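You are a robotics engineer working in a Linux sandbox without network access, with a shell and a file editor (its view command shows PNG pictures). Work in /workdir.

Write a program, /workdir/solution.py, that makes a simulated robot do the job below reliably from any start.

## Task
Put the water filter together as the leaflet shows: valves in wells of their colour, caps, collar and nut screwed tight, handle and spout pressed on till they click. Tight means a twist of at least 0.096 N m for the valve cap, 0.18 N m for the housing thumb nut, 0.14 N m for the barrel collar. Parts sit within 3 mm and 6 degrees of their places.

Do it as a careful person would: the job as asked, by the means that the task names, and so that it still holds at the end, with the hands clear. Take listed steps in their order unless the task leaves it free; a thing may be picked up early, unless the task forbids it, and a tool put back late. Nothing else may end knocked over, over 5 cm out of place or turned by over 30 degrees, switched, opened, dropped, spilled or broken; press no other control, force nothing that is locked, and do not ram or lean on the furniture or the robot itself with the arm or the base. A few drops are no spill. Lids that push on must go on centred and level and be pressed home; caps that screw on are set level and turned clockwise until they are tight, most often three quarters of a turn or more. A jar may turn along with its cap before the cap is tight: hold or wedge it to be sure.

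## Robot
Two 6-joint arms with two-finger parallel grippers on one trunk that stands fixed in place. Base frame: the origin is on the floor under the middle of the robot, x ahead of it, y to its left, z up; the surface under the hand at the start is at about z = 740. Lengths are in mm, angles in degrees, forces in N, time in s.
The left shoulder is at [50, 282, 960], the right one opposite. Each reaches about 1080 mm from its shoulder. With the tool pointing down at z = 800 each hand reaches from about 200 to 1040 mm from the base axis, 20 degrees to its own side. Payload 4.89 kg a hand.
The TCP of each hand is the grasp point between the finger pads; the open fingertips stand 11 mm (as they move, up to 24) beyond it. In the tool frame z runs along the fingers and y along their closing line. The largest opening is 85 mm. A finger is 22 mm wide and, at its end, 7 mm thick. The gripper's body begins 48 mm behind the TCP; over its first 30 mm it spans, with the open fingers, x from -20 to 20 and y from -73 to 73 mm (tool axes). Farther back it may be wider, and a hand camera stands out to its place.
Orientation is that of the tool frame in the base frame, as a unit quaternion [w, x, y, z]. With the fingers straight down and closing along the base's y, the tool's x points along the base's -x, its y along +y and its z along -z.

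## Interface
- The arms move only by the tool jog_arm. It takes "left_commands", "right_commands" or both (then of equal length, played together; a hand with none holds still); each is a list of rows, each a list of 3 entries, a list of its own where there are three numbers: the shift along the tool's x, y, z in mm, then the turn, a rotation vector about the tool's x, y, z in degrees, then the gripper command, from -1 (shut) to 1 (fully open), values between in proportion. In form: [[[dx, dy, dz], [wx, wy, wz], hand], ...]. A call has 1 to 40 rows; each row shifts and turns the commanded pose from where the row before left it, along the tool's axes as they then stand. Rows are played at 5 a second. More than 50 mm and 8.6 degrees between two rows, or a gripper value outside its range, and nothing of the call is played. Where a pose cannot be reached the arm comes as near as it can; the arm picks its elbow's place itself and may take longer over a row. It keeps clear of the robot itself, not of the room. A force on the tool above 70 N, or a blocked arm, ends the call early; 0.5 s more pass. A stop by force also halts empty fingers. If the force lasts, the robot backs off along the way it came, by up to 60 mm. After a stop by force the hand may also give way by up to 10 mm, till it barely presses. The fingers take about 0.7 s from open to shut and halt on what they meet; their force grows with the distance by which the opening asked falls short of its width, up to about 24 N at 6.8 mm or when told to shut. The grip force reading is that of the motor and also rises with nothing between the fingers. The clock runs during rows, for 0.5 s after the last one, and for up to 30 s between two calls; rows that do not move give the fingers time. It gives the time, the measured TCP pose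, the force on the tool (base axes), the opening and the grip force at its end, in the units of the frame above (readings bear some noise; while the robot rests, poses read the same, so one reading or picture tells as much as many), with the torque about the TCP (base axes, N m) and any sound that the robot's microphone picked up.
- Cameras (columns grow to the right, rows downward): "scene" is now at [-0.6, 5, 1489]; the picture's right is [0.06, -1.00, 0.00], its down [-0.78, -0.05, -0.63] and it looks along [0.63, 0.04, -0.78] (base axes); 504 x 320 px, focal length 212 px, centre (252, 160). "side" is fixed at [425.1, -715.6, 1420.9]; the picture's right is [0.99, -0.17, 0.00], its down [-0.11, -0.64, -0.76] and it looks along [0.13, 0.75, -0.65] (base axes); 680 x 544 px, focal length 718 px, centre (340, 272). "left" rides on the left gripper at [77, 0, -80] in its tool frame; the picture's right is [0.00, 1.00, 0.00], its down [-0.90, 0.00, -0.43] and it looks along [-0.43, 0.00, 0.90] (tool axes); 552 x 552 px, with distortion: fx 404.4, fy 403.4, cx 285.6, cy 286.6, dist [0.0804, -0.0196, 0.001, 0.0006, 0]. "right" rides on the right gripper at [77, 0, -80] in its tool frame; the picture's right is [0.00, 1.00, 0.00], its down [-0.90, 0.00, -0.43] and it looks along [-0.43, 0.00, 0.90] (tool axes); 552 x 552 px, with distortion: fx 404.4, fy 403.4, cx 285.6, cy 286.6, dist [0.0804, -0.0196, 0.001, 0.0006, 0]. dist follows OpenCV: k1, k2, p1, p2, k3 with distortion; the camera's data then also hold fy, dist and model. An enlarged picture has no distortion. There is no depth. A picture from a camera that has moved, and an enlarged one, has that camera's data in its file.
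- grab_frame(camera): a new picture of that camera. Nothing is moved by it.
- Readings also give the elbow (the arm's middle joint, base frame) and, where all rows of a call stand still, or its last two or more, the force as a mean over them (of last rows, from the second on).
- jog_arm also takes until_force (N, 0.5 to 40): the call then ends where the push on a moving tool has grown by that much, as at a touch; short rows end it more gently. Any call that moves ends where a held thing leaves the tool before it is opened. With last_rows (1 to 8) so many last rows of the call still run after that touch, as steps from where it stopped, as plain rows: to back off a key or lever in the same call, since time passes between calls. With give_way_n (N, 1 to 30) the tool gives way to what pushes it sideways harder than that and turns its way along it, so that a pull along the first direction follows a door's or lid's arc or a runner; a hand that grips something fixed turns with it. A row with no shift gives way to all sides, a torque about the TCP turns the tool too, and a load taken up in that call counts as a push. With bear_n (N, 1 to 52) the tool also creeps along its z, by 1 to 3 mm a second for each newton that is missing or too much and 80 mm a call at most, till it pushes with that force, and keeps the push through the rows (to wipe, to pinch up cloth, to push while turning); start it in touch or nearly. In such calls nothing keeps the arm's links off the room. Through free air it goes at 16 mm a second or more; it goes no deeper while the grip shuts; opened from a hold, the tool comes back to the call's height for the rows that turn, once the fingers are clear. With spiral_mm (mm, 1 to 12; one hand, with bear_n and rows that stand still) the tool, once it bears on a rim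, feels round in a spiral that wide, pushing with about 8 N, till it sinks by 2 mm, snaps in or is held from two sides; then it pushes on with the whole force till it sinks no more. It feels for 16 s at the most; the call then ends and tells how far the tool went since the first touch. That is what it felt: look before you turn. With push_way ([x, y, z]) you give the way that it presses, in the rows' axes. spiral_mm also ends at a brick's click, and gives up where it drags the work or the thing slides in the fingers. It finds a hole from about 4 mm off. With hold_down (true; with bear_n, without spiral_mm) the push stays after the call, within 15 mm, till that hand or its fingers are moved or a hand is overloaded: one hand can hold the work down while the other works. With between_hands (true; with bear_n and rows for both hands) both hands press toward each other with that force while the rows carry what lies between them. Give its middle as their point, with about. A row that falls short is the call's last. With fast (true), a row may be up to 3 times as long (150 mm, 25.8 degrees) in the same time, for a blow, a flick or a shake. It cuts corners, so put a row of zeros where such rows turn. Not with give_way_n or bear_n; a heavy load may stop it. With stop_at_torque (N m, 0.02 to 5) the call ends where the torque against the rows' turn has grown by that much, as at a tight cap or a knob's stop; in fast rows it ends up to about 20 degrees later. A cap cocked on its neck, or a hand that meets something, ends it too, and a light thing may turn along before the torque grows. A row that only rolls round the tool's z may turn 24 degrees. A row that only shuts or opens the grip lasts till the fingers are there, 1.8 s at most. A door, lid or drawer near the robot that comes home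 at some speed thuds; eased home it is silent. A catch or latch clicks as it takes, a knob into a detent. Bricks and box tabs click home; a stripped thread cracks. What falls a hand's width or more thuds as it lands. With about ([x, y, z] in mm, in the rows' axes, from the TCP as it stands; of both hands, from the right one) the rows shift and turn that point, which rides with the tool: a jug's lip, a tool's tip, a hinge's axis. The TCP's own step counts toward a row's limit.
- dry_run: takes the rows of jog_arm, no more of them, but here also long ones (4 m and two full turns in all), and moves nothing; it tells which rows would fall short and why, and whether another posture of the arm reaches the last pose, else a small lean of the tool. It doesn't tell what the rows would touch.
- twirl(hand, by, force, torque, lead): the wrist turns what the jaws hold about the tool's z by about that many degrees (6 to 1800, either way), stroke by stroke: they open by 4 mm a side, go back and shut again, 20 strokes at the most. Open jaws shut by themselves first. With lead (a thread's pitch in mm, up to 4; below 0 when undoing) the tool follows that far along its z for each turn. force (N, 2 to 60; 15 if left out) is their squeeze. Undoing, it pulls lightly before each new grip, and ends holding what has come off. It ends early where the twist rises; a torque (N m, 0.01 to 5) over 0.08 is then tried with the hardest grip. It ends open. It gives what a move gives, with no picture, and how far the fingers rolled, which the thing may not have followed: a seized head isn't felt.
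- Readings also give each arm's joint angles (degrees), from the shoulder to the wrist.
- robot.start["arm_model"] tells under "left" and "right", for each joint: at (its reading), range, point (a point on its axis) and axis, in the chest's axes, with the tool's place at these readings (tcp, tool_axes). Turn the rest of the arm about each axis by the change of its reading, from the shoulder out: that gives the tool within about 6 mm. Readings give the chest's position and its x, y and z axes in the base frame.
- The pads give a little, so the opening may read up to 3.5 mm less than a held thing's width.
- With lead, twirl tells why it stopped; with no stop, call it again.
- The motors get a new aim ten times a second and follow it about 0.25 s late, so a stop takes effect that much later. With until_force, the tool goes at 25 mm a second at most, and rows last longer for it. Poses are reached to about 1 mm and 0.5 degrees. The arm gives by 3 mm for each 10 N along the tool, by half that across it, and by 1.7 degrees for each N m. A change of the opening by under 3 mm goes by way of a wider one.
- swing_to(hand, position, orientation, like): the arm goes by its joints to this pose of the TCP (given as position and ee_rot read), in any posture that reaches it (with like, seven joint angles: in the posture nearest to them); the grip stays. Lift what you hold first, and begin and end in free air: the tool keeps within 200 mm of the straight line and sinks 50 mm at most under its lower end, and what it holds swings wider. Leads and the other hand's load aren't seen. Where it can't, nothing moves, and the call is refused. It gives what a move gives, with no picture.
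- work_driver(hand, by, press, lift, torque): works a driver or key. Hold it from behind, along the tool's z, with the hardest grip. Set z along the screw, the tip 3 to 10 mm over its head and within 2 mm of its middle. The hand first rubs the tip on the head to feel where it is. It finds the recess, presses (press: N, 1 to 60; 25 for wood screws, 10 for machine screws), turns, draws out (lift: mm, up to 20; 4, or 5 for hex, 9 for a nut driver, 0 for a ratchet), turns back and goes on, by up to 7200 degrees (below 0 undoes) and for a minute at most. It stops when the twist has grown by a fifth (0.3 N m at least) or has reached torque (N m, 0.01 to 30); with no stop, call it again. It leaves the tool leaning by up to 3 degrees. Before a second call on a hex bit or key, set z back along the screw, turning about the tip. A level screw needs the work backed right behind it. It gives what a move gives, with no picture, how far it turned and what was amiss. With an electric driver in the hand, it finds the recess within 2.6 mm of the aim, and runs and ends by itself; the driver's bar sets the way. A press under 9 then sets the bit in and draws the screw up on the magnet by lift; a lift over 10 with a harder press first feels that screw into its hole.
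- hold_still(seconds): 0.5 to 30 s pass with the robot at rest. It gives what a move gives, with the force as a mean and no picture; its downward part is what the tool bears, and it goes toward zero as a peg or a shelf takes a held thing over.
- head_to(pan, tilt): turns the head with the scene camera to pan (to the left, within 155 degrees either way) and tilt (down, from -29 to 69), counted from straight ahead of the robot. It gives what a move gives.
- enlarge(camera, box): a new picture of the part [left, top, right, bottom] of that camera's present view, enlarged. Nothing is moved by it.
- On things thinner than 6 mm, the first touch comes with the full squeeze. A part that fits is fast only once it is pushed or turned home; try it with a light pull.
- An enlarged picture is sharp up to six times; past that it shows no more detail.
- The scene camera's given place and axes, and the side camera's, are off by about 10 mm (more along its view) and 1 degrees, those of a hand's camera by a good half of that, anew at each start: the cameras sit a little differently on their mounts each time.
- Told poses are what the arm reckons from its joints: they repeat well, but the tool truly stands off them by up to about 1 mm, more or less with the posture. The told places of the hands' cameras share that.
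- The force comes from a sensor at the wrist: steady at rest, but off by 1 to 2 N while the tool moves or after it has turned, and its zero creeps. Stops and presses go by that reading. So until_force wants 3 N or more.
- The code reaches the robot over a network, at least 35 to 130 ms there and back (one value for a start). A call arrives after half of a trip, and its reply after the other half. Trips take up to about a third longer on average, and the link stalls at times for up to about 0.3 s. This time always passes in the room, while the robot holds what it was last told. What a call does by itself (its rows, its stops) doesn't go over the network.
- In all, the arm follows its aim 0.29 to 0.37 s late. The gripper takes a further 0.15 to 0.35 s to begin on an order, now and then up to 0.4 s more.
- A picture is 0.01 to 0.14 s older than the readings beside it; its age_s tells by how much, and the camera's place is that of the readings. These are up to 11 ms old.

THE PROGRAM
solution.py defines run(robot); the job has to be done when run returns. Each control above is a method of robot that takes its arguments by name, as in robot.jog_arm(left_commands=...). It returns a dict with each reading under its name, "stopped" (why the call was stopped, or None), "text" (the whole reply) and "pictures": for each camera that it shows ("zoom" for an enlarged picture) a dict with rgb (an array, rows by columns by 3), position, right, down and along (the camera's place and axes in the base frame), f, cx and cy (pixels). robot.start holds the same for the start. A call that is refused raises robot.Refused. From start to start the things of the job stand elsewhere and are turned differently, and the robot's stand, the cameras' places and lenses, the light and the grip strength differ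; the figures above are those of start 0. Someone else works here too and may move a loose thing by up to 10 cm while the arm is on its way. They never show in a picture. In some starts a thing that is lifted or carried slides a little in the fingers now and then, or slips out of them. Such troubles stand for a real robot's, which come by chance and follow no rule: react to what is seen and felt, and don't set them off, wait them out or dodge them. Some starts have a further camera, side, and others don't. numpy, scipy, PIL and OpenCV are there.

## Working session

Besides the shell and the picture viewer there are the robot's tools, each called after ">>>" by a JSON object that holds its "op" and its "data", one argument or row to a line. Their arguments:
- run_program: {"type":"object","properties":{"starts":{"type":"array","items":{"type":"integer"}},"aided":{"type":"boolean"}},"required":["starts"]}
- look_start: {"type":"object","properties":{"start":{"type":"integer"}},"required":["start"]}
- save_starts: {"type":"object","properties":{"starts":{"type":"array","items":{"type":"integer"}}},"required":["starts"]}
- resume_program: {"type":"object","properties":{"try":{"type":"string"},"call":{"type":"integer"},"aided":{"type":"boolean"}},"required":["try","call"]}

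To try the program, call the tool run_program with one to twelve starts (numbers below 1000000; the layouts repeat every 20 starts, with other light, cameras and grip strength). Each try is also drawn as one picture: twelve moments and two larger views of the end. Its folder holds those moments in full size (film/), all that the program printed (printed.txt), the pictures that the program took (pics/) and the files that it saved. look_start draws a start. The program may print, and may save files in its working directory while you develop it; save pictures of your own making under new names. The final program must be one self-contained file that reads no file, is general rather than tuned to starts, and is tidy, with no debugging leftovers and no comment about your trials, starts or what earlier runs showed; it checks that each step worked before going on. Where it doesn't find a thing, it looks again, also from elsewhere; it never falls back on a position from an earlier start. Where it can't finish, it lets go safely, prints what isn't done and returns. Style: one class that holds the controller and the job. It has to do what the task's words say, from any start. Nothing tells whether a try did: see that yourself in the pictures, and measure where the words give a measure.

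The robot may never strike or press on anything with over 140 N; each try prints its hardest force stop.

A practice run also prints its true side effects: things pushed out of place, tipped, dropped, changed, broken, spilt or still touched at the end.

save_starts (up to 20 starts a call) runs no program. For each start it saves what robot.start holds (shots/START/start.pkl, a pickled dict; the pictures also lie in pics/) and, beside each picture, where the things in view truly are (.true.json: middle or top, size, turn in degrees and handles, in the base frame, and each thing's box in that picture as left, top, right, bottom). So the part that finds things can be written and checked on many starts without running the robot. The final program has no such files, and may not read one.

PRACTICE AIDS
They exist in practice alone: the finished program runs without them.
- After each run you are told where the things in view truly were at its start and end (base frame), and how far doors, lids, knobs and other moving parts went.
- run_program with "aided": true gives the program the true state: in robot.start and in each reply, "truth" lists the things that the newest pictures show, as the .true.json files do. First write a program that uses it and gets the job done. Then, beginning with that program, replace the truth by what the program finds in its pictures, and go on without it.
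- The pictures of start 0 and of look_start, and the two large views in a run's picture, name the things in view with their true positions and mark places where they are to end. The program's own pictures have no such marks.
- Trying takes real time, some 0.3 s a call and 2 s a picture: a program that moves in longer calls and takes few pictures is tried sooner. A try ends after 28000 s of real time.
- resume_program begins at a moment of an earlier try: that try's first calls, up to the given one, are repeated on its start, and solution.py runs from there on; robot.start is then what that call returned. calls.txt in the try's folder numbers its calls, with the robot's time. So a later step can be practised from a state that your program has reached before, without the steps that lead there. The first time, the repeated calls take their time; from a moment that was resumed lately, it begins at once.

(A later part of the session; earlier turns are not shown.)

```bash
cd /workdir && cat src/d_find.py
```

```text
# ---------------------------------------------------------------- finding things


def tints(view):
    """Log ratios of red to green and of green to blue, and log brightness."""
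    logs = np.log(cv2.GaussianBlur(view.rgb, (0, 0), 0.9) + 8)
    return np.dstack([logs[..., 0] - logs[..., 1], logs[..., 1] - logs[..., 2], logs.max(2)])


def wood_tint(view):
    """The commonest brownish tint of a picture."""
    values = tints(view)[::3, ::3].reshape(-1, 3)
    values = values[values[:, 2] >= np.percentile(values[:, 2], 50)]
    counts, reds, greens = np.histogram2d(values[:, 0], values[:, 1], 24, [(0.03, 0.27), (0.18, 0.46)])
    i, j = np.unravel_index(cv2.blur(counts, (3, 3)).argmax(), counts.shape)
    off = np.abs(values[:, :2] - (reds[i], greens[j])).max(1)
    return np.median(values[off <= off.min() + 0.04], axis=0)


def colours(view, wood):
    """Masks of the colours that the job's things have, judged against the table's wood."""
    red, green, light = np.moveaxis(tints(view) - wood, 2, 0)
    masks = {
        "wood": (np.abs(red - 0.01) < 0.06) & (np.abs(green - 0.01) < 0.08) & (light > -0.9),
        "red": (red > 0.45) & (green < 0.22),
        "orange": (red > 0.36) & (green > 0.28),
        "yellow": (red < 0.33) & (green > 0.35),
        "teal": (red < -0.5) & (green > -0.42),
        "blue": (red < -0.25) & (green < -0.5),
        "black": (np.abs(red + 0.1) < 0.12) & (green < -0.1) & (light < -0.6),
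        "pale": (np.abs(red + 0.1) < 0.08) & (green < -0.09) & (light > -0.45),
    }
    return {name: mask.astype(np.uint8) & view.free for name, mask in masks.items()}


CELL = 3.0
CORNER = np.array([60.0, -810.0])
CELLS = (380, 540)
GROUND = lattice(*(CORNER[i] + CELL * np.arange(CELLS[i]) for i in (0, 1)), [TABLE]).reshape(*CELLS, 3)


def cells(points):
    """Where places lie on a chart of the table, as its pixels."""
    return ((np.asarray(points)[..., :2] - CORNER) / CELL)[..., ::-1]


def disc(radius):
    return cv2.getStructuringElement(cv2.MORPH_ELLIPSE, (2 * int(radius / CELL) + 1,) * 2)


def chart_table(views):
    """Where the table is bare, where parts may lie, and the heights of the stands and of the leaflet."""
    bare = sum(lookup(view.colours["wood"], project(view, carry(inverse(view.pose), GROUND)), False) for view in views)
    covered = cv2.medianBlur(np.uint8(bare == 0), 5)
    vast = cv2.morphologyEx(cv2.medianBlur(covered, 13), cv2.MORPH_OPEN, np.ones((41, 41), np.uint8))
    vast = cv2.dilate(vast, disc(25)) & covered | vast
    leaflet = vast * (np.cumsum(1 - vast, axis=0) > 20)
    heights = np.where(vast, np.minimum(2 * CELL * np.cumsum(leaflet, axis=0), 270) * leaflet, 12 * covered)
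    return Bag(covered=covered, usable=1 - vast, heights=heights.astype(np.float32))


def guess_base(chart):
    """The two poses of the base, end for end, that fit the likeliest oblong on the chart."""
    covered, best = chart.covered.astype(np.float32), (-np.inf, None)
    around = lattice(spread(170, CELL), spread(170, CELL), [0])
    for yaw in range(0, 180, 2):
        x, y, _ = np.abs(around @ spin((0, 0, yaw))).T
        inside = (x < 146) & (y < 39)
        border = (x < 161) & (y < 54) & ~inside
        pattern = (inside / inside.sum() - border / border.sum()).reshape(len(spread(170, CELL)), -1)
        _, score, _, (column, row) = cv2.minMaxLoc(cv2.filter2D(covered, -1, pattern))
        if score > best[0]:
            best = score, [upright(*GROUND[row, column], yaw + turn) for turn in (0, 180)]
    return best[1]


def stands(kind, foot):
    """The poses in which a part stands upright at a height over the table."""
    return [upright(0, 0, TABLE + foot, yaw) for yaw in range(0, 360, 10 if kind.shape.tubes else 360)]


def falls(kind):
    """The poses in which a part may come to rest on the table."""
    tilted = [frame(axes=spin((0, 0, yaw)) @ spin((0, tilt, 0)) @ spin((0, 0, roll)))
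              for tilt, roll in kind.lies for yaw in range(0, 360, 8)]
    return stands(kind, 0) + [on_table(kind, pose) for pose in (frame(axes=DOWN), *tilted)]


def seeing(views, kind, pose):
    """The views that have a part's middle in sight."""
    middle = carry(pose, [kind.shape.middle])
    return [view for view in views if lookup(view.free, project(view, carry(inverse(view.pose), middle)), False)[0]]


def refine_part(views, kind, pose, leeway, reach=3.0):
    """Refines a part's pose; one with a tube is tried at several turns, as the gleams on a tube mislead."""
    turns = sorted(spread(15, 2.5), key=abs) if kind.shape.tubes else [0]
    return max((refine(views, kind.shape, pose @ upright(0, 0, 0, turn), leeway, reach) for turn in turns),
               key=lambda found: found.match)


def judge(views, kind, pose, leeway, reach=5.0, body=None):
    """A part's fit near a pose, its match lowered where the part's colour is missing from its place."""
    views, shares = seeing(views, kind, pose) or views, []
    found = refine(views, body or kind.shape, pose, leeway, reach)
    for view in views:
        mask = silhouette(view, kind.shape, found.pose) & view.free
        shares.append((view.colours[kind.colour] & mask).sum() / max(1, mask.sum()))
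    found.match *= min(1.0, np.mean(shares) / (0.15 if kind.colour == "pale" else 0.4), found.share / 0.5)
    return found


def guesses(view, kind, poses, allowed):
    """Those of some poses that fit best, shifted onto each patch of the part's colour."""
    eye, turn, span = view.pose[:3, 3], view.pose[:3, :3], spread(kind.radius + kind.height / 2, 1.5)
    shifts = lattice(span, span, [0])
    _, _, stats, middles = cv2.connectedComponentsWithStats(cv2.medianBlur(view.colours[kind.colour] & view.free, 3))
    for area, middle in zip(stats[1:, 4], middles[1:]):
        ray = unit(turn @ np.r_[(middle - view.centre) / view.f, 1])
        tried = []
        for rest in poses:
            centre = carry(rest, kind.shape.middle)
            place = eye + ray * (centre[2] - eye[2]) / ray[2]
            size = area / scale(view, place) ** 2 * (ray @ turn[:, 2]) ** 3
            if 0.35 * kind.radius ** 2 < size < 9000 and allowed(place):
                axis = np.outer(spread(kind.shape.middle[2], 5), rest[:3, 2])
                miss = np.linalg.norm(np.cross(shifts, ray)[:, None] + np.cross(axis, ray), axis=2).min(1)
                tried.append(slide(view, kind.shape, frame(place - centre) @ rest, shifts[miss < kind.radius + 4]))
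        yield from (pose for _, pose in sorted(tried, key=lambda pair: -pair[0])[:1 + len(tried) // 30])


def find_standing(views, kind, allowed):
    """Fits of a kind of part, standing as it is laid out, to the patches of its colour."""
    fits = []
    for view in views:
        for pose in guesses(view, kind, stands(kind, kind.foot), allowed):
            if not any(np.allclose(pose, other.pose, atol=np.array([0.2, 0.2, 0.2, 2.5])) for other in fits):
                fits.append(judge(views, kind, pose, (3, 3, 0, 0, 0, 5)))
    return fits


def find_strayed(views, kind, allowed):
    """Fits of a kind of part in any pose, on the table or on something low, the best first."""
    fits = []
    for view in views:
        for pose in guesses(view, kind, falls(kind), allowed):
            sight = view.pose[:3, 3] - carry(pose, kind.shape.middle)
            fits += [judge(views, kind, frame(sight * lift / sight[2]) @ pose, (3, 3, 3, 4, 4, 4))
                     for lift in (0, DECK / 2, DECK)]
    return sorted(fits, key=lambda found: -found.match)


def right_way_round(views, kind, found):
    """A fit or the same end for end, whichever explains more edges."""
    flip = frame(kind.shape.middle, DOWN) @ frame(-kind.shape.middle)
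    return max((refine(views, kind.shape, pose, (3, 3, 3, 4, 4, 4)) for pose in (found.pose, found.pose @ flip)),
               key=lambda each: each.count * (each.match - 0.3))
```

```bash
cd /workdir && sed -n 1,340p src/e_job.py
```

```text
# ---------------------------------------------------------------- the job

STILL = ((0, 0, 0), (0, 0, 0))
HIGH = TABLE + 215
BEARING = 2.5


class Mishap(Exception):
    """Something did not go as planned."""


class FilterJob:
    """Drives the robot through the leaflet."""

    def __init__(self, robot):
        self.robot = robot
        self.now = dict(robot.start)
        self.lens = {hand: make_view(robot.start["pictures"][hand]) for hand in ARMS}
        self.mount = {hand: inverse(self.pose(hand)) @ self.lens[hand].told for hand in ARMS}
        self.opening = dict.fromkeys(ARMS, 85.0)
        self.held = dict.fromkeys(ARMS)
        self.wood, self.calibrated = {}, set()
        self.chart = self.base = None
        self.things, self.done, self.sounds = [], [], []

    # ------------------------------------------------------------ moving

    def call(self, name, **arguments):
        try:
            reply = getattr(self.robot, name)(**arguments)
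        except self.robot.Refused as refusal:
            raise Mishap(f"{name} was refused: {refusal}") from refusal
        self.now.update(reply)
        self.sounds += [line for line in reply["text"].splitlines() if line.startswith("heard")]
        return reply

    def pose(self, hand):
        w, x, y, z = self.now[f"{hand}_ee_rot"]
        return frame(self.now[f"{hand}_position"], Rotation.from_quat([x, y, z, w]).as_matrix())

    def width(self, hand):
        return self.now[f"{hand}_gripper_width"]

    def jog(self, hand, rows, **options):
        """Plays rows of (shift, turn) or (shift, turn, opening) and sees to it that a held part is still there."""
        commands = []
        for shift, turn, *opening in rows:
            self.opening[hand] = min(85.0, *opening or [self.opening[hand]])
            commands.append([[*map(float, shift)], [*map(float, turn)], float(self.opening[hand] / 42.5 - 1)])
        for first in range(0, len(commands), 40):
            reply = self.call("jog_arm", **{f"{hand}_commands": commands[first:first + 40]}, **options)
            held = self.held[hand]
            if held and (self.width(hand) < 0.5 * held.width or "left the tool" in (reply["stopped"] or "")):
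                self.held[hand] = None
                raise Mishap(f"the {held.name} slipped out of the fingers")
            if reply["stopped"]:
                break
        return reply

    def move(self, hand, *goals, stride=45.0, **options):
        way = between(hand, [self.pose(hand), *goals], stride)
        links = [inverse(a) @ b for a, b in zip(way, way[1:])]
        rows = [(link[:3, 3], turn_of(link[:3, :3])) for link in links]
        if max(np.linalg.norm(turn) for _, turn in rows) > 8.5:
            options["fast"] = True
        reply = self.jog(hand, rows + [STILL], **options)
        if reply["stopped"] or np.linalg.norm(self.pose(hand)[:3, 3] - goals[-1][:3, 3]) > 12:
            raise Mishap(f"the {hand} hand did not get to its place ({reply['stopped'] or 'out of reach'})")

    def grip(self, hand, opening):
        self.jog(hand, [(*STILL, opening)])

    def bodies(self, without=None):
        """Shapes and poses of the base with what is on it, and of the loose parts."""
        return [(assembly(self.done), self.base)] + [(KINDS[thing.name].shape, thing.pose)
                                                     for thing in self.things if thing is not without]

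    def heights(self, without=None):
        """The chart of heights with the base and the loose parts drawn in."""
        heights = self.chart.heights.copy()
        posts = [(carry(self.base, (x, y, DECK)), 14) for x, y in lattice(spread(135, 15), spread(25, 25))]
        for body, pose in self.bodies(without):
            posts += [(carry(pose, point) + (0, 0, r * np.hypot(*pose[:2, 2])), r) for point, r in zip(*rings(body))]
        for place, radius in sorted(posts, key=lambda post: post[0][2]):
            cv2.circle(heights, tuple(int(round(c)) for c in cells(place)), int(round(radius / CELL)),
                       float(place[2] - TABLE), -1)
        return TABLE + np.maximum(heights, self.chart.heights)

    def travel(self, hand, goal):
        """Goes to a pose over whatever stands in between, around the leaflet if that is lower."""
        self.park(other(hand))
        start, held, width = self.pose(hand), self.held[hand], max(self.width(hand), self.opening[hand])
        load = carry(held.pose, bulk(KINDS[held.name], 5)) if held else np.zeros((0, 3))
        heights = cv2.dilate(self.heights(), disc(12))
        near, far = sorted((start, goal), key=lambda pose: pose[0, 3])
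        ways = []
        for corner in ([], [frame((near[0, 3], *far[1:3, 3]), far[:3, :3])]):
            way = between(hand, [at_height(pose, 0) for pose in (start, *corner, goal)], 12, 6)
            spots = np.array([np.vstack([arm_points(hand, pose, width), carry(pose, load)]) for pose in way])
            floor = (np.maximum(lookup(heights, cells(spots), False) + 20, TABLE + 50) - spots[..., 2]).max(1)
            floor = np.maximum.accumulate(np.maximum(floor, start[2, 3] if held else HIGH))
            floor = np.r_[floor[2:], floor[-1], floor[-1]]
            ways.append((floor[-1] + 40 * len(corner), [at_height(pose, z) for pose, z in zip(way, floor)]))
        self.move(hand, *min(ways, key=lambda way: way[0])[1], goal, stride=25 if held else 45)

    def soar(self, hand, goal):
        """Goes to a pose that is above everything on the table."""
        start = self.pose(hand)
        back = min(0.0, 780 / gap(start[:3, 3], ARMS[hand]) - 1) * (start[:2, 3] - ARMS[hand])
        self.move(hand, at_height(start, max(start[2, 3], HIGH)), at_height(frame((*back, 0)) @ start, goal[2, 3]), goal)

    def park(self, hand):
        place = (400, 1.15 * ARMS[hand][1], TABLE + 350)
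        if np.linalg.norm(self.pose(hand)[:3, 3] - place) > 20:
            self.soar(hand, tool(place, 0))

    def let_go(self, hand):
        """Opens the fingers a little and draws the hand back and up."""
        self.held[hand] = None
        self.grip(hand, self.width(hand) + (14 if self.opening[hand] == 0 else 0))
        back = self.pose(hand) @ frame((0, 0, -45))
        self.move(hand, back, at_height(back, max(HIGH + 10, back[2, 3])), stride=25)

    # ------------------------------------------------------------ looking

    def see(self, hand, points=None):
        """A view from a hand's camera, enlarged to some points if these are given."""
        if points is None:
            picture = self.call("grab_frame", camera=hand)["pictures"][hand]
        else:
            pixels = project(self.lens[hand], carry(inverse(self.pose(hand) @ self.mount[hand]), points))
            full = np.array(self.lens[hand].free.shape[::-1]) - 1
            side = int(np.clip(np.ptp(pixels, axis=0).max(), 100, full.min()))
            left, top = np.clip((pixels.min(0) + pixels.max(0) - side) / 2, 0, full - side).astype(int).tolist()
            picture = self.call("enlarge", camera=hand, box=[left, top, left + side, top + side])["pictures"]["zoom"]
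        view = make_view(picture)
        view.hand, view.tool = hand, self.pose(hand)
        view.pose = view.tool @ self.mount[hand]
        hide_fingers(view, self.mount[hand], self.width(hand))
        if hand in self.wood:
            view.colours = colours(view, self.wood[hand])
        return view

    def sweep(self, shift):
        """Pictures of the whole table from above."""
        views = []
        for hand in ARMS:
            self.park(other(hand))
            mine = []
            for x, y, pitch in ((700, 370, 14), (700, 90, 14), (450, 90, 25), (450, 370, 25)):
                place = (x - abs(shift), np.sign(ARMS[hand][1]) * (y + shift), TABLE + 350)
                self.soar(hand, tool(place, 0, pitch - abs(shift) / 6))
                mine.append(self.see(hand))
            self.wood[hand] = np.median([wood_tint(view) for view in mine], axis=0)
            for view in mine:
                view.colours = colours(view, self.wood[hand])
            views += mine
        return views

    def surround(self, points):
        """Enlarged views of some points from all sides."""
        place, views = points.mean(0), []
        hand = min(ARMS, key=lambda hand: gap(place, ARMS[hand]))
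        self.opening[hand] = 85.0
        for turn in (-135, -45, 45, 135):
            pose = tool((*place[:2], HIGH + 20), easy_yaw(hand, place) + turn) @ frame((50, 0, 0))
            if reaches(hand, pose):
                self.travel(hand, pose)
                views.append(self.see(hand, points))
        return views

    def spot_base(self, view, guess):
        """The base's fit in one view, within a finger's width of a guess."""
        body, span = assembly(self.done), spread(28, 2)
        tried = [slide(view, body, guess @ upright(0, 0, 0, yaw), lattice(span, span, spread(16, 4)), 2)
                 for yaw in spread(4, 2)]
        return refine([view], body, max(tried, key=lambda pair: pair[0])[1], (5, 5, 5, 0, 0, 3), 6)

    def find_base(self, views):
        body, places = assembly(self.done), guess_base(chart_table(views)) + [self.base] * (self.base is not None)
        fits = [self.spot_base(view, guess) for guess in places for view in views
                if edges_in(view, body, inverse(view.pose) @ guess).share > 0.6]
        best = max(fits, key=lambda found: found.match, default=None)
        if not best or best.match < 0.35:
            raise Mishap("the filter base was not seen")
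        self.base = at_height(best.pose, TABLE)
        if len(self.calibrated) == len(ARMS):
            self.base = refine(views, body, self.base, (3, 3, 0, 0, 0, 2)).pose

    def calibrate(self, hand):
        """Measures how the hand's camera really sits, from pictures of the base taken all round it."""
        self.park(other(hand))
        place = self.base[:2, 3]
        self.soar(hand, tool((*place, TABLE + 320), easy_yaw(hand, place), 20))
        views = [self.see(hand)]
        for yaw, height in ((80, 190), (0, 190), (-80, 190), (-80, 310)):
            self.move(hand, tool((*place, TABLE + height), yaw))
            views.append(self.see(hand))
        self.solve_mount(hand, views)
        self.calibrated.add(hand)

    def solve_mount(self, hand, views):
        body, seen = assembly([]), [self.spot_base(view, self.base).pose for view in views]
        rough = np.linalg.lstsq(np.vstack([np.c_[-view.pose[:3, :3], np.eye(3, 2)] for view in views]),
                                np.hstack([pose[:3, 3] - (0, 0, TABLE) for pose in seen]), rcond=None)[0]

        def sight(view):
            return view, body, lambda x: inverse(view.pose @ frame(x[:3], spin(x[3:6]))) @ upright(*x[6:])

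        found = fit([sight(view) for view in views], [*rough[:3], 0, 0, 0, *rough[3:], TABLE, heading(seen[2])],
                    [5, 5, 5, 1, 1, 1, 6, 6, 0.01, 2], (14, 10, 8, 6, 4, 3, 2.5))
        if found.match < 0.5:
            raise Mishap(f"the {hand} camera could not be measured")
        self.mount[hand] = self.mount[hand] @ frame(found.x[:3], spin(found.x[3:6]))
        self.base = upright(*found.x[6:])

    def missing(self):
        """Names of the parts that are still to be fitted and whose places are not known."""
        names = [one.name for one in STEPS[len(self.done):]]
        for thing in self.things:
            names.remove(thing.name)
        return names

    def over_table(self, place):
        return lookup(self.chart.usable, cells([place]), False)[0]

    def take_stock(self, views):
        """Lists the parts as they are laid out."""
        def allowed(place):
            x, y, _ = np.abs(carry(inverse(self.base), place))
            return self.over_table(place) and (x > 146 or y > 40)

        fits = [(name, found) for name in KINDS for found in find_standing(views, KINDS[name], allowed)]
        for name, found in sorted(fits, key=lambda pair: -pair[1].match):
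            apart = all(gap(found.pose[:3, 3], thing.pose[:3, 3]) > 15 for thing in self.things)
            if found.match > 0.45 and apart and name in self.missing():
                self.things.append(Bag(name=name, pose=found.pose))

    def keep_unmoved(self, views):
        """Forgets the parts that are no longer seen in their places."""
        fits = [judge(views, KINDS[thing.name], thing.pose, (1, 1, 0, 0, 0, 1), 2) for thing in self.things]
        self.things = [thing for thing, found in zip(self.things, fits)
                       if found.match > 0.42 and np.linalg.norm(found.x[:2]) < 2.5]

    def look_on_site(self, one):
        """Lists a step's part if it sits anywhere between the top of its site and its seat."""
        kind, fits = one.kind, []
        views = self.surround(np.vstack([carry(self.site(one, level), bulk(kind, margin=5))
                                         for level in (one.seat, one.top)]))
        for level in np.arange(one.seat, one.top + 3, 3) if views else []:
            body = Bag(**{**vars(kind.shape), "hiders": [
                (x - SITES[one.site][0], [(r, z - DECK - level) for r, z in profile])
                for x, profile in assembly(self.done).lathes]})
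            fits.append(judge(views, kind, self.site(one, level), (1.5, 1.5, 2, 3, 3, 3), 3, body))
        best = max(fits, key=lambda found: found.match, default=None)
        if best and best.match > 0.4:
            self.things.append(Bag(name=one.name, pose=best.pose))

    def examine(self, name, pose):
        """Looks closely at what may be a part, and lists it if it is one."""
        kind = KINDS[name]
        middle = carry(pose, kind.shape.middle)
        views = self.surround(carry(pose, bulk(kind, margin=20)))
        if not views:
            return False
        fits = find_strayed(views, kind, lambda place: gap(place, middle) < 60)
        best = max([judge(views, kind, pose, (3, 3, 3, 4, 4, 4)), *fits], key=lambda found: found.match)
        if best.match > 0.35:
            self.things.append(Bag(name=name, pose=right_way_round(views, kind, best).pose))
        return best.match > 0.35

    def search(self, views, name):
        """Looks for a part that has been moved or has fallen, among what the known things do not explain."""
        kind, tried = KINDS[name], []
        views = [Bag(**vars(view)) for view in views]
        for view in views:
            view.free = view.free & np.uint8(sum(silhouette(view, *body) for body in self.bodies()) == 0)
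        for found in find_strayed(views, kind, self.over_table):
            middle = carry(found.pose, kind.shape.middle)
            if found.match > 0.2 and len(tried) < 3 and all(gap(middle, place) > 30 for place in tried):
                tried.append(middle)
                if self.examine(name, found.pose):
                    return

    def survey(self, one, shift):
        """Finds the base and all parts that are still loose; a part in a hand is put down on the way."""
        views = self.sweep(shift)
        self.find_base(views)
        for hand in ("right", "left"):
            if hand not in self.calibrated:
                self.calibrate(hand)
        for view in views:
            view.pose = view.tool @ self.mount[view.hand]
        first, self.chart = self.chart is None, chart_table(views)
        if first:
            self.take_stock(views)
        else:
            self.keep_unmoved(views)
        for hand in ARMS:
            if self.held[hand]:
                self.set_aside(hand)
        if one.name in self.missing():
            self.look_on_site(one)
        for name in self.missing():
            self.search(views, name)

    def check_scene(self, view):
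        """Makes sure that nothing in view has been moved."""
        for body, pose in self.bodies():
            mask = silhouette(view, body, pose)
            if mask.any() and view.colours["wood"][mask > 0].mean() > 0.85:
                found = refine([view], body, pose, (1, 1, 0, 0, 0, 0))
                if found.share > 0.95 and found.match < 0.2:
                    raise Mishap("something is no longer where it was")

    def site(self, one, height):
        """The pose of a step's part with its bottom at a height over the deck."""
        return self.base @ frame((SITES[one.site][0], 0, DECK + height))

    def on_site(self, one, pose):
        return gap(pose[:3, 3], self.site(one, 0)[:3, 3]) < 8 and tilt_of(pose) < 15

    # ------------------------------------------------------------ fetching

    def margins(self, without=None):
        """The chart of heights, grown by a little, by more and by much."""
        heights = self.heights(without)
        return [cv2.dilate(heights, disc(side)) + top for side, top in ((3, 0), (9, 3), (21, 6))]

    def crowding(self, hand, pose, opening, margins):
        """How much of the hand would be in things, or close to them."""
        spots = arm_points(hand, pose, opening)
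        return sum(weight * np.clip(lookup(chart, cells(spots), False) - spots[:, 2], 0, 5).sum()
                   for chart, weight in zip(margins, (1, 0.1, 0.01)))

    def plans(self, one, thing):
        """Ways to take a part, with their costs; only from a ready grasp it can go straight to its site."""
        kind, margins, site = one.kind, self.margins(without=thing), self.site(one, 230)[:3, 3]
        for grasp, width in (top_grasps if tilt_of(thing.pose) < 15 else fallen_grasps)(kind, thing.pose):
            held, lean = inverse(grasp) @ thing.pose, 180 - tilt_of(grasp)
```

```bash
cd /workdir && sed -n 340,660p src/e_job.py; cat z_dev.py; cat dev.py; cat sec.sh
```

```text
            held, lean = inverse(grasp) @ thing.pose, 180 - tilt_of(grasp)
            after = tilt_of(tool(site, 0, resting_pitch(kind, held)) @ held)
            for hand in ARMS:
                if reaches(hand, grasp) and reaches(hand, at_height(grasp, HIGH)):
                    ready = lean < 7 and tilt_of(held) > 165 and reaches(hand, tool(site, easy_yaw(hand, site)))
                    awkward = 10 * abs(held[1, 0]) if kind.shape.tubes and ready else abs(wrist_turn(hand, grasp)) / 300
                    cost = (self.crowding(hand, grasp, width + 16, margins) + awkward
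                            + max(gap(grasp[:3, 3], ARMS[hand]), gap(site, ARMS[hand])) / 100
                            + (lean if ready else 40 + after / 20 + lean / 50))
                    yield Bag(cost=cost, hand=hand, thing=thing, grasp=grasp, width=width, ready=ready)

    def pick(self, plan):
        """Takes hold of a part, after a look from high up and one from close by."""
        hand, thing, grasp = plan.hand, plan.thing, plan.grasp
        kind = KINDS[thing.name]
        self.opening[hand] = 85.0
        self.travel(hand, at_height(grasp, HIGH))
        self.check_scene(self.see(hand))
        self.things = [rest for rest in self.things if rest is not thing]
        self.opening[hand] = plan.width + 16
        rise = extent(kind, thing.pose)[1] + 25 - arm_points(hand, grasp, plan.width)[:, 2].min()
        self.move(hand, raised(grasp, rise))
        view = self.see(hand, carry(thing.pose, bulk(kind, margin=10)))
        found = refine_part([view], kind, thing.pose, (3, 3, 0, 0, 0, 3))
        if found.match < 0.25:
            raise Mishap(f"the {thing.name} is no longer where it was")
        grasp = frame((*found.x[:2], 0)) @ grasp
        self.move(hand, raised(grasp, rise - 15), grasp, stride=5, until_force=10)
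        self.grip(hand, 0)
        if not -5 < self.width(hand) - plan.width < 3:
            raise Mishap(f"the fingers did not get hold of the {thing.name}")
        self.held[hand] = Bag(name=thing.name, width=self.width(hand), pose=inverse(self.pose(hand)) @ found.pose)

    def free_spot(self, hand):
        """The tool's pose for setting the held part down where there is room to take it up again."""
        held, margins, best = self.held[hand], self.margins(), (np.inf, None)
        kind = KINDS[held.name]
        room = CELL * cv2.distanceTransform(np.uint8((margins[0] == TABLE) & (self.chart.covered == 0)), cv2.DIST_L2, 3)
        spots = lattice(range(330, 800, 40), spread(440, 40), [0])
        for spot, space in zip(spots, lookup(room, cells(spots), False)):
            for yaw in range(0, 360, 30) if space > kind.radius + 25 else []:
                pose = tool(spot, yaw, resting_pitch(kind, held.pose))
                part = on_table(kind, pose @ held.pose)
                poses = [part @ inverse(held.pose), tool(spot + (0, 0, TABLE + 25), aim_of(part), 50)]
                poses = poses[:1] if tilt_of(part) < 15 else poses
                if all(reaches(hand, raised(each, by)) for each in poses for by in (0, 200)):
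                    shared = reaches(other(hand), tool((*spot[:2], HIGH), easy_yaw(other(hand), spot)))
                    cost = (sum(self.crowding(hand, each, held.width + 16, margins) for each in poses)
                            + max(0, abs(wrist_turn(hand, poses[-1])) - 120) / 10 + max(0, 90 - space) / 10
                            + gap(spot, self.pose(hand)[:3, 3]) / 300 + 2 * (not shared))
                    best = min(best, (cost, poses[0]), key=lambda pair: pair[0])
        if best[1] is None:
            raise Mishap(f"there is no room to put the {held.name} down")
        return best[1]

    def set_aside(self, hand):
        """Puts the held part down on a free spot of the table, as upright as the grasp allows."""
        held, goal = self.held[hand], self.free_spot(hand)
        self.travel(hand, raised(goal, 25))
        floor = (goal @ held.pose)[2, 3] - TABLE - DECK
        self.sink(hand, floor - 4, 4, [floor, floor - 3])
        self.things.append(Bag(name=held.name, pose=on_table(KINDS[held.name], self.pose(hand) @ held.pose)))
        self.let_go(hand)

    def fetch(self, one):
        """Takes a step's part, a stray one first, into a hand that reaches its site, and tells which hand."""
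        for _ in range(5):
            things = [thing for thing in self.things if thing.name == one.name]
            strays = [thing for thing in things if tilt_of(thing.pose) > 15 or thing.pose[2, 3] > TABLE + DECK - 4]
            plan = min((plan for thing in strays or things for plan in self.plans(one, thing)),
                       key=lambda plan: plan.cost, default=None)
            if not plan:
                raise Mishap(f"no {one.name} was found within reach")
            self.pick(plan)
            if not self.on_site(one, plan.thing.pose):
                self.move(plan.hand, raised(self.pose(plan.hand), 25), stride=10)
            if plan.ready:
                return plan.hand
            self.set_aside(plan.hand)
        raise Mishap(f"the {one.name} could not be stood up")

    # ------------------------------------------------------------ fitting

    def working_yaw(self, hand, one):
        """A yaw of the hand that keeps the fingers off the site's neighbours and the camera's view clear."""
        place, along = self.site(one, 0)[:3, 3], heading(self.base)
        if one.kind.shape.tubes:
            return along - heading(DOWN @ self.held[hand].pose[:3, :3])
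        offsets = {"red well": (40, 0, -30), "blue well": (220, 140)}.get(one.site, (140, -140, 40, -40))
        yaws = [along + offset for offset in offsets if abs(wrap(along + offset - easy_yaw(hand, place))) < 160]
        return yaws[0] if "well" in one.site else min(yaws, key=lambda yaw: abs(wrap(yaw)))

    def holding_at(self, hand, one, level):
        """The tool's pose that has the held part upright over its site, at a level."""
        held, place = self.held[hand].pose, self.site(one, level)[:3, 3]
        axes = tool(place, self.working_yaw(hand, one))[:3, :3]
        axes = spin(np.degrees(np.cross(axes @ held[:3, 2], (0, 0, 1)))) @ axes
        return frame(place - axes @ held[:3, 3], axes)

    def level(self, hand):
        """Height of the held part's bottom over the deck."""
        return (self.pose(hand) @ self.held[hand].pose)[2, 3] - TABLE - DECK

    def measure_hold(self, hand, view):
        """Finds how the part sits in the fingers, in which it may have slid or tilted."""
        held, kind = self.held[hand], KINDS[self.held[hand].name]
        view = Bag(**{**vars(view), "pose": self.mount[hand], "free": view.free | bool(kind.shape.tubes)})
        shifts = lattice(spread(6, 1), [0], np.arange(-4, 18))
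        tried = [slide(view, kind.shape, frame(axes=spin((0, tilt, 0))) @ held.pose, shifts, 0.8)
                 for tilt in spread(12, 3)]
        fits = [refine_part([view], kind, pose, (1.5, 1, 1.5, 0, tilt, 3 * len(kind.shape.tubes)))
                for pose, tilt in ((held.pose, 0), (held.pose, 2), (max(tried, key=lambda pair: pair[0])[1], 2))]
        found = max(fits, key=lambda each: each.match + 0.15 * (each is fits[0]))
        if found.match < 0.25:
            raise Mishap(f"the {held.name} could not be made out in the fingers")
        held.pose = found.pose

    def offer(self, hand, one):
        """Brings the held part right over its site, measuring both in one picture."""
        kind = one.kind
        self.travel(hand, self.holding_at(hand, one, one.top + 22) @ frame((-0.8 * kind.radius, 0, 0)))
        view = self.see(hand, np.vstack([carry(self.site(one, one.top - 8), lattice(*[(-20, 20)] * 3)),
                                         carry(self.pose(hand) @ self.held[hand].pose, bulk(kind))]))
        self.measure_hold(hand, view)
        view.free &= 1 - cv2.dilate(silhouette(view, kind.shape, view.tool @ self.held[hand].pose), np.ones((9, 9)))
        found = refine([view], assembly(self.done, one.site), self.base, (2, 2, 0, 0, 0, 0), 4)
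        if found.match < 0.25:
            raise Mishap(f"the {one.site} is not where it was")
        self.base = found.pose
        self.move(hand, self.holding_at(hand, one, one.top + 8))

    def settle(self, hand, one):
        """Nudges the hand until the held part is within a hair of its site's axis."""
        for _ in range(4):
            miss = (self.site(one, self.level(hand)) - self.pose(hand) @ self.held[hand].pose)[:3, 3]
            if np.linalg.norm(miss) < 0.35:
                return
            self.jog(hand, [(0.7 * miss @ self.pose(hand)[:3, :3], (0, 0, 0))])

    def sink(self, hand, goal, force, gates):
        """Lowers the held part toward a level, slowly at the gates, until it pushes with a force."""
        level, rows = self.level(hand), []
        down = -self.pose(hand)[2, :3]
        while level > goal + 0.05:
            stride = 1.2 if any(-2 < level - gate < 6 for gate in gates) else 4.5
            rows.append((down * min(stride, level - goal), (0, 0, 0)))
            level -= stride
        self.jog(hand, rows + [STILL], until_force=force)

    def lower(self, hand, one, goal, enough):
        """Sinks the part until it is low enough, feeling round for the mouth wherever it catches."""
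        force, stalls = 5, 0
        while self.level(hand) > enough:
            before = self.level(hand)
            self.sink(hand, goal, force, [*one.gates, one.seat])
            if self.level(hand) > max(enough, before - 1.5):
                stalls += 1
                if stalls > 3:
                    raise Mishap(f"the {one.name} does not go onto the {one.site}")
                self.jog(hand, [STILL] * 2, bear_n=8, spiral_mm=1.5 + stalls)
            force = 8

    def insert(self, hand, one):
        """Lowers the part to where it is let go, screwed or pressed."""
        for gate in one.gates:
            if self.level(hand) > gate - 1:
                self.lower(hand, one, gate + 3, gate + 5)
                self.settle(hand, one)
        goal = one.free_at or one.seat + (one.thread.pitch * one.thread.turns if one.thread else 0)
        self.lower(hand, one, goal - (0 if one.free_at else 2), one.top - 3 if one.snaps else goal + 1.5)

    def press(self, hand, one):
        """Pushes the held part down, harder each time, until it clicks."""
        for force in (10, 20, 30, 40):
            if any("snap" in sound or "click" in sound for sound in self.sounds):
                return
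            self.sink(hand, one.seat - 2 - 0.3 * force, force, [one.seat, one.seat - 8])
        if self.level(hand) > one.seat + 1.5:
            raise Mishap(f"the {one.name} does not click home")

    def stroke_range(self, hand, one):
        """The wrist's turn at the start of a stroke, and its length; at the wells the fingers keep off the barrel."""
        if "well" not in one.site:
            return 160, 320
        askew = (bearing_of(hand, self.pose(hand))[6] - heading(self.base) + 90) % 180 - 90
        middle = wrist_turn(hand, self.pose(hand)) - askew
        return min(middle + 44, 165), min(middle + 44, 165) - max(middle - 44, -165)

    def stroke(self, hand, one, angle, pace, torque):
        """Turns the gripped part clockwise, bearing down so that the base stays; tells whether the twist stopped it."""
        rows = [((0, 0, BEARING), (0, 0, 0)), *rolling(angle, one.thread.pitch * angle / 360, pace), STILL,
                ((0, 0, -BEARING), (0, 0, 0))]
        stopped = self.jog(hand, rows, stop_at_torque=torque)["stopped"]
        if abs(self.width(hand) - one.kind.width) > 5 or stopped and "torque" not in stopped:
            raise Mishap(f"the fingers lost the {one.name} while turning it")
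        return bool(stopped)

    def wind_back(self, hand, one, start, left):
        """Rows that open the fingers and take them to a stroke's start, on a part with some degrees left to go."""
        pose, kind = self.pose(hand), one.kind
        height = self.site(one, one.seat + one.thread.pitch * max(left, 0) / 360 + kind.hold + tips(kind.width))[2, 3]
        return [(*STILL, kind.width + 11), *rolling(wrist_turn(hand, pose) - start, pose[2, 3] - height, 23.9)]

    def screw(self, hand, one, left):
        """Runs the held part some degrees down its thread, to shortly before its end, and tightens it."""
        middle = carry(self.pose(hand) @ self.held[hand].pose, (0, 0, one.kind.hold + tips(one.kind.width)))
        self.held[hand] = None
        self.grip(hand, one.kind.width + 11)
        self.move(hand, tool(middle, bearing_of(hand, self.pose(hand))[6]))
        start, span = self.stroke_range(hand, one)
        for _ in range(40):
            if left < 50:
                break
            self.jog(hand, self.wind_back(hand, one, start, left) + [(*STILL, 0)])
            self.stroke(hand, one, min(span, left - 40), 23.9, 0.3 + span / 1000)
            left -= start - wrist_turn(hand, self.pose(hand))
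        self.tighten(hand, one, start, span)

    def tighten(self, hand, one, start, span):
        """Turns slowly until the twist has twice in a row been more than that of tight."""
        tight = 0
        for count in range(14):
            back = 7 * (count % 4)
            loose = self.jog(hand, self.wind_back(hand, one, start - back, 0) + [STILL] * 2)[f"{hand}_ft_torque"][2]
            shut = self.jog(hand, [(*STILL, 0), STILL, STILL])[f"{hand}_ft_torque"][2]
            torque = one.thread.tight + (0.1 if count < 6 else 0.05) - np.clip(shut - loose, -0.2, 0.05)
            tight = tight + 1 if self.stroke(hand, one, min(span - back, 40 if tight else 75), 2.5, torque) else 0
            if tight == 2:
                # A stop rolls the wrist back a little, so the last motion has to be a forward one.
                self.stroke(hand, one, 4, 1.5, 1.0)
                return
        raise Mishap(f"the {one.name} does not get tight")

    def inspect(self, hand, one):
        """Looks whether a step's part has stayed in its seat, and where the base now is."""
        view = self.see(hand)
        found = refine([view], assembly(self.done + [one]), self.base, (3, 3, 0, 0, 0, 2), 6)
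        if found.match > 0.3:
            self.base = found.pose
        found = refine([view], assembly(self.done + [one], one), self.base, (0.3, 0.3, 2, 0, 0, 0))
        if found.match < 0.22 or not -4.5 < found.x[2] < 3:
            raise Mishap(f"the {one.name} was not seen in its seat")

    def install(self, one):
        """Does a step of the leaflet; a part that is already on its site is taken on from there."""
        there = [thing for thing in self.things if thing.name == one.name and self.on_site(one, thing.pose)]
        above = there[0].pose[2, 3] - self.site(one, one.seat)[2, 3] if there else np.inf
        if above < 2 and not (one.thread or one.snaps):
            self.things = [thing for thing in self.things if thing is not there[0]]
            return
        hand = self.fetch(one)
        if not self.on_site(one, self.pose(hand) @ self.held[hand].pose):
            above = np.inf
            self.offer(hand, one)
            self.sounds.clear()
        self.insert(hand, one)
        if one.thread:
            self.screw(hand, one, 360 * min(one.thread.turns, (above - 0.5) / one.thread.pitch))
        if one.snaps:
            self.press(hand, one)
        self.let_go(hand)
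        self.inspect(hand, one)

    # ------------------------------------------------------------ the whole

    def back_out(self, one):
        """Raises the hands after a mishap; a part that is well onto its site is left there."""
        for hand in ARMS:
            pose, held = self.pose(hand), self.held[hand]
            if held and not (self.on_site(one, pose @ held.pose) and self.level(hand) < one.gates[0] - 3):
                self.move(hand, at_height(pose, max(pose[2, 3], HIGH + 40)), stride=15)
            elif held or pose[2, 3] < HIGH - 5:
                self.let_go(hand)
            if not self.held[hand]:
                self.opening[hand] = 85.0

    def persist(self, one):
        """Tries a step until it has worked, with a new look at the table, from elsewhere, after each mishap."""
        for attempt, shift in enumerate((0, 0, 45, -45, 90, 20, -70)):
            try:
                if attempt:
                    self.back_out(one)
                if attempt or self.chart is None:
                    self.survey(one, shift)
                self.install(one)
                return True
            except Mishap as mishap:
                print(f"{one.name}: {mishap}")
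        return False

    def clear_hands(self, one):
        """Puts down what a hand still holds and takes both hands away from the work."""
        try:
            self.back_out(one)
            for hand in ARMS:
                if self.held[hand]:
                    self.set_aside(hand)
            for hand in ARMS:
                self.park(hand)
        except Mishap as mishap:
            print(f"The hands could not be cleared: {mishap}")

    def work(self):
        for one in STEPS:
            self.sounds.clear()
            if not self.persist(one):
                print("Not done:", ", ".join(f"{rest.name} on the {rest.site}" for rest in STEPS[len(self.done):]))
                break
            self.done.append(one)
        self.clear_hands(one)


def run(robot):
    FilterJob(robot).work()


# ================= dev only
import pickle, traceback, inspect as _ins
np.set_printoptions(precision=2,suppress=True,linewidth=200)
LOG=None
def log(*a): print(*a,file=LOG,flush=True)
_refine=refine
def refine(*a,**k):
    r=_refine(*a,**k);who=_ins.stack(0)[1].function
    if who not in('find_parts','find_base'): log('  fit',who,r.x,'m %.2f sh %.2f'%(r.match,r.share))
    return r
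class Dev(FilterJob):
    n=0;c=0
    def call(s,name,**k):
        r=super().call(name,**k);s.c+=1
        if name in('jog_arm','twirl','swing_to'):
            h=k.get('hand') or [x for x in ARMS if x+'_commands' in k][0]
            st=[f.function for f in _ins.stack(0)[1:6] if f.function not in('jog','install','work','run','call')][:3]
            extra=[l for l in r['text'].split('\n') if not l.startswith(('left','right','chest','head','time','truth'))]
            p=np.array(r[h+'_position']);p=p if s.base is None or not any(x in st for x in('sink','insert','screw','press','offer','stroke','lower','settle')) else carry(inverse(s.base),p)
            log(f"#{s.c} {r['time_s']}",h[0],'<'.join(st),len(k.get(h+'_commands',[])),p,('L'+str(carry(inverse(s.site(s.one,0)),(s.pose(h)@s.held[h].pose)[:3,3]).round(1)) if s.held[h] else ''),'F',r[h+'_force'],'T',r[h+'_ft_torque'],'w',r[h+'_gripper_width'],r[h+'_grip_force'],'j6',r[h+'_joint angles'][-1],' | '.join(extra)[:200])
        return r
    def see(s,h,points=None):
        v=super().see(h,points);who=_ins.stack(0)[1].function
        pickle.dump(dict(rgb=v.rgb.round().astype(np.uint8),f=v.f,centre=v.centre,free=v.free.copy(),tool=v.tool,pose=v.pose,hand=h,wood=s.wood.get(h),width=s.width(h),base=s.base,done=len(s.done),
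            held=s.held[h] and vars(s.held[h]).copy(),things=[vars(t).copy() for t in s.things],truth=s.now.get('truth')),open(f'{s.n:03}_{who}.pkl','wb'));log('  pic',s.n,who);s.n+=1
        return v
    def calibrate(s,h):
        m=s.mount[h];super().calibrate(h);d=inverse(m)@s.mount[h];log('mount',h,d[:3,3],turn_of(d[:3,:3]),'base',s.base[:3,3],heading(s.base))
    def take_stock(s,*a,**k):
        r=super().take_stock(*a,**k);log('stock',[(t.name,t.pose[:3,3].round(),round(float(np.degrees(np.arccos(np.clip(t.pose[2,2],-1,1)))))) for t in s.things]);return r
    def install(s,one,*a,**k):
        log('=====',one.name,one.site);s.one=one
        try: return super().install(one,*a,**k)
        except Mishap as e: log('MISHAP',e);raise
def run(robot):
    global LOG
    LOG=open('log.txt','w')
    job=JOB(robot)
    try: job.work()
    except Exception: print(traceback.format_exc()[-350:])
    print('done',len(job.done),job.now['time_s'])
JOB=Dev
import pickle,glob,sys
from PIL import Image
import numpy as np, cv2
np.set_printoptions(precision=2,suppress=True,linewidth=170)
def load(f): return pickle.load(open(f,'rb'))
def draw(G,view,items,size=500,crop=True):
    px=np.vstack([G['edges_in'](view,s,p).pixels for s,p in items]+[np.zeros((0,2))])
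    H,W=view.rgb.shape[:2]
    if crop and len(px):
        lo,hi=px.min(0)-15,px.max(0)+15;c=(lo+hi)/2;w=max(hi-lo);lo=c-w/2
    else: lo=np.zeros(2);w=max(H,W)
    k=size/w
    im=cv2.warpAffine(view.rgb,np.array([[k,0,-lo[0]*k],[0,k,-lo[1]*k]]),(size,size),flags=cv2.INTER_CUBIC)
    im=(255*(im.clip(0,255)/255)**.75).astype(np.uint8)
    for q in (px-lo)*k: cv2.circle(im,(int(q[0]*16),int(q[1]*16)),10,(255,0,255),-1,cv2.LINE_AA,4)
    return im
def sheet(ims,cols,out='v/m.png'):
    h=max(i.shape[0] for i in ims);w=max(i.shape[1] for i in ims)
    S=np.zeros((h*((len(ims)+cols-1)//cols),w*cols,3),np.uint8)
    for i,m in enumerate(ims): S[h*(i//cols):h*(i//cols)+m.shape[0],w*(i%cols):w*(i%cols)+m.shape[1]]=m
    Image.fromarray(S).save(out)
def plane(G,view,o,ex,ey,xr,yr,k,grid=10):
    xs=np.arange(xr[0],xr[1],1/k);ys=np.arange(yr[1],yr[0],-1/k)
    P=np.array(o)+xs[None,:,None]*np.array(ex)+ys[:,None,None]*np.array(ey)
    im=G['lookup'](view.rgb,G['project'](view,G['carry'](G['inverse'](view.pose),P)))
    im=(255*(im.clip(0,255)/255)**.75).astype(np.uint8)
    ov=im.copy()
    for x in range(int(np.ceil(xr[0]/grid)*grid),int(xr[1]),grid):
        u=int(round((x-xr[0])*k));cv2.line(ov,(u,0),(u,9999),(255,255,255),1);
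    for y in range(int(np.ceil(yr[0]/grid)*grid),int(yr[1]),grid):
        u=int(round((yr[1]-y)*k));cv2.line(ov,(0,u),(9999,u),(255,255,255),1)
    im=cv2.addWeighted(im,.7,ov,.3,0)
    for x in range(int(np.ceil(xr[0]/grid)*grid),int(xr[1]),grid): cv2.putText(im,str(x),(int((x-xr[0])*k)+1,10),0,.35,(0,0,0))
    for y in range(int(np.ceil(yr[0]/grid)*grid),int(yr[1]),grid): cv2.putText(im,str(y),(1,int((yr[1]-y)*k)-1),0,.35,(0,0,0))
    return im
def view(f):
    import solution as S
    p=load(f);v=S.Bag(**p);v.rgb=v.rgb.astype(np.float32)
    if v.wood is not None: v.colours=S.colours(v,v.wood)
    return v
#!/bin/sh
# sec.sh run n : n-th section of the log
awk -v N=$2 '/=====/{k++} k==N' runs/$1/log.txt | sed 's/stopped in row \([0-9]*\) ([a-z]* hand): \(the [a-z]*\).*/STOP \1 \2/' | cut -c1-${3:-200}
```

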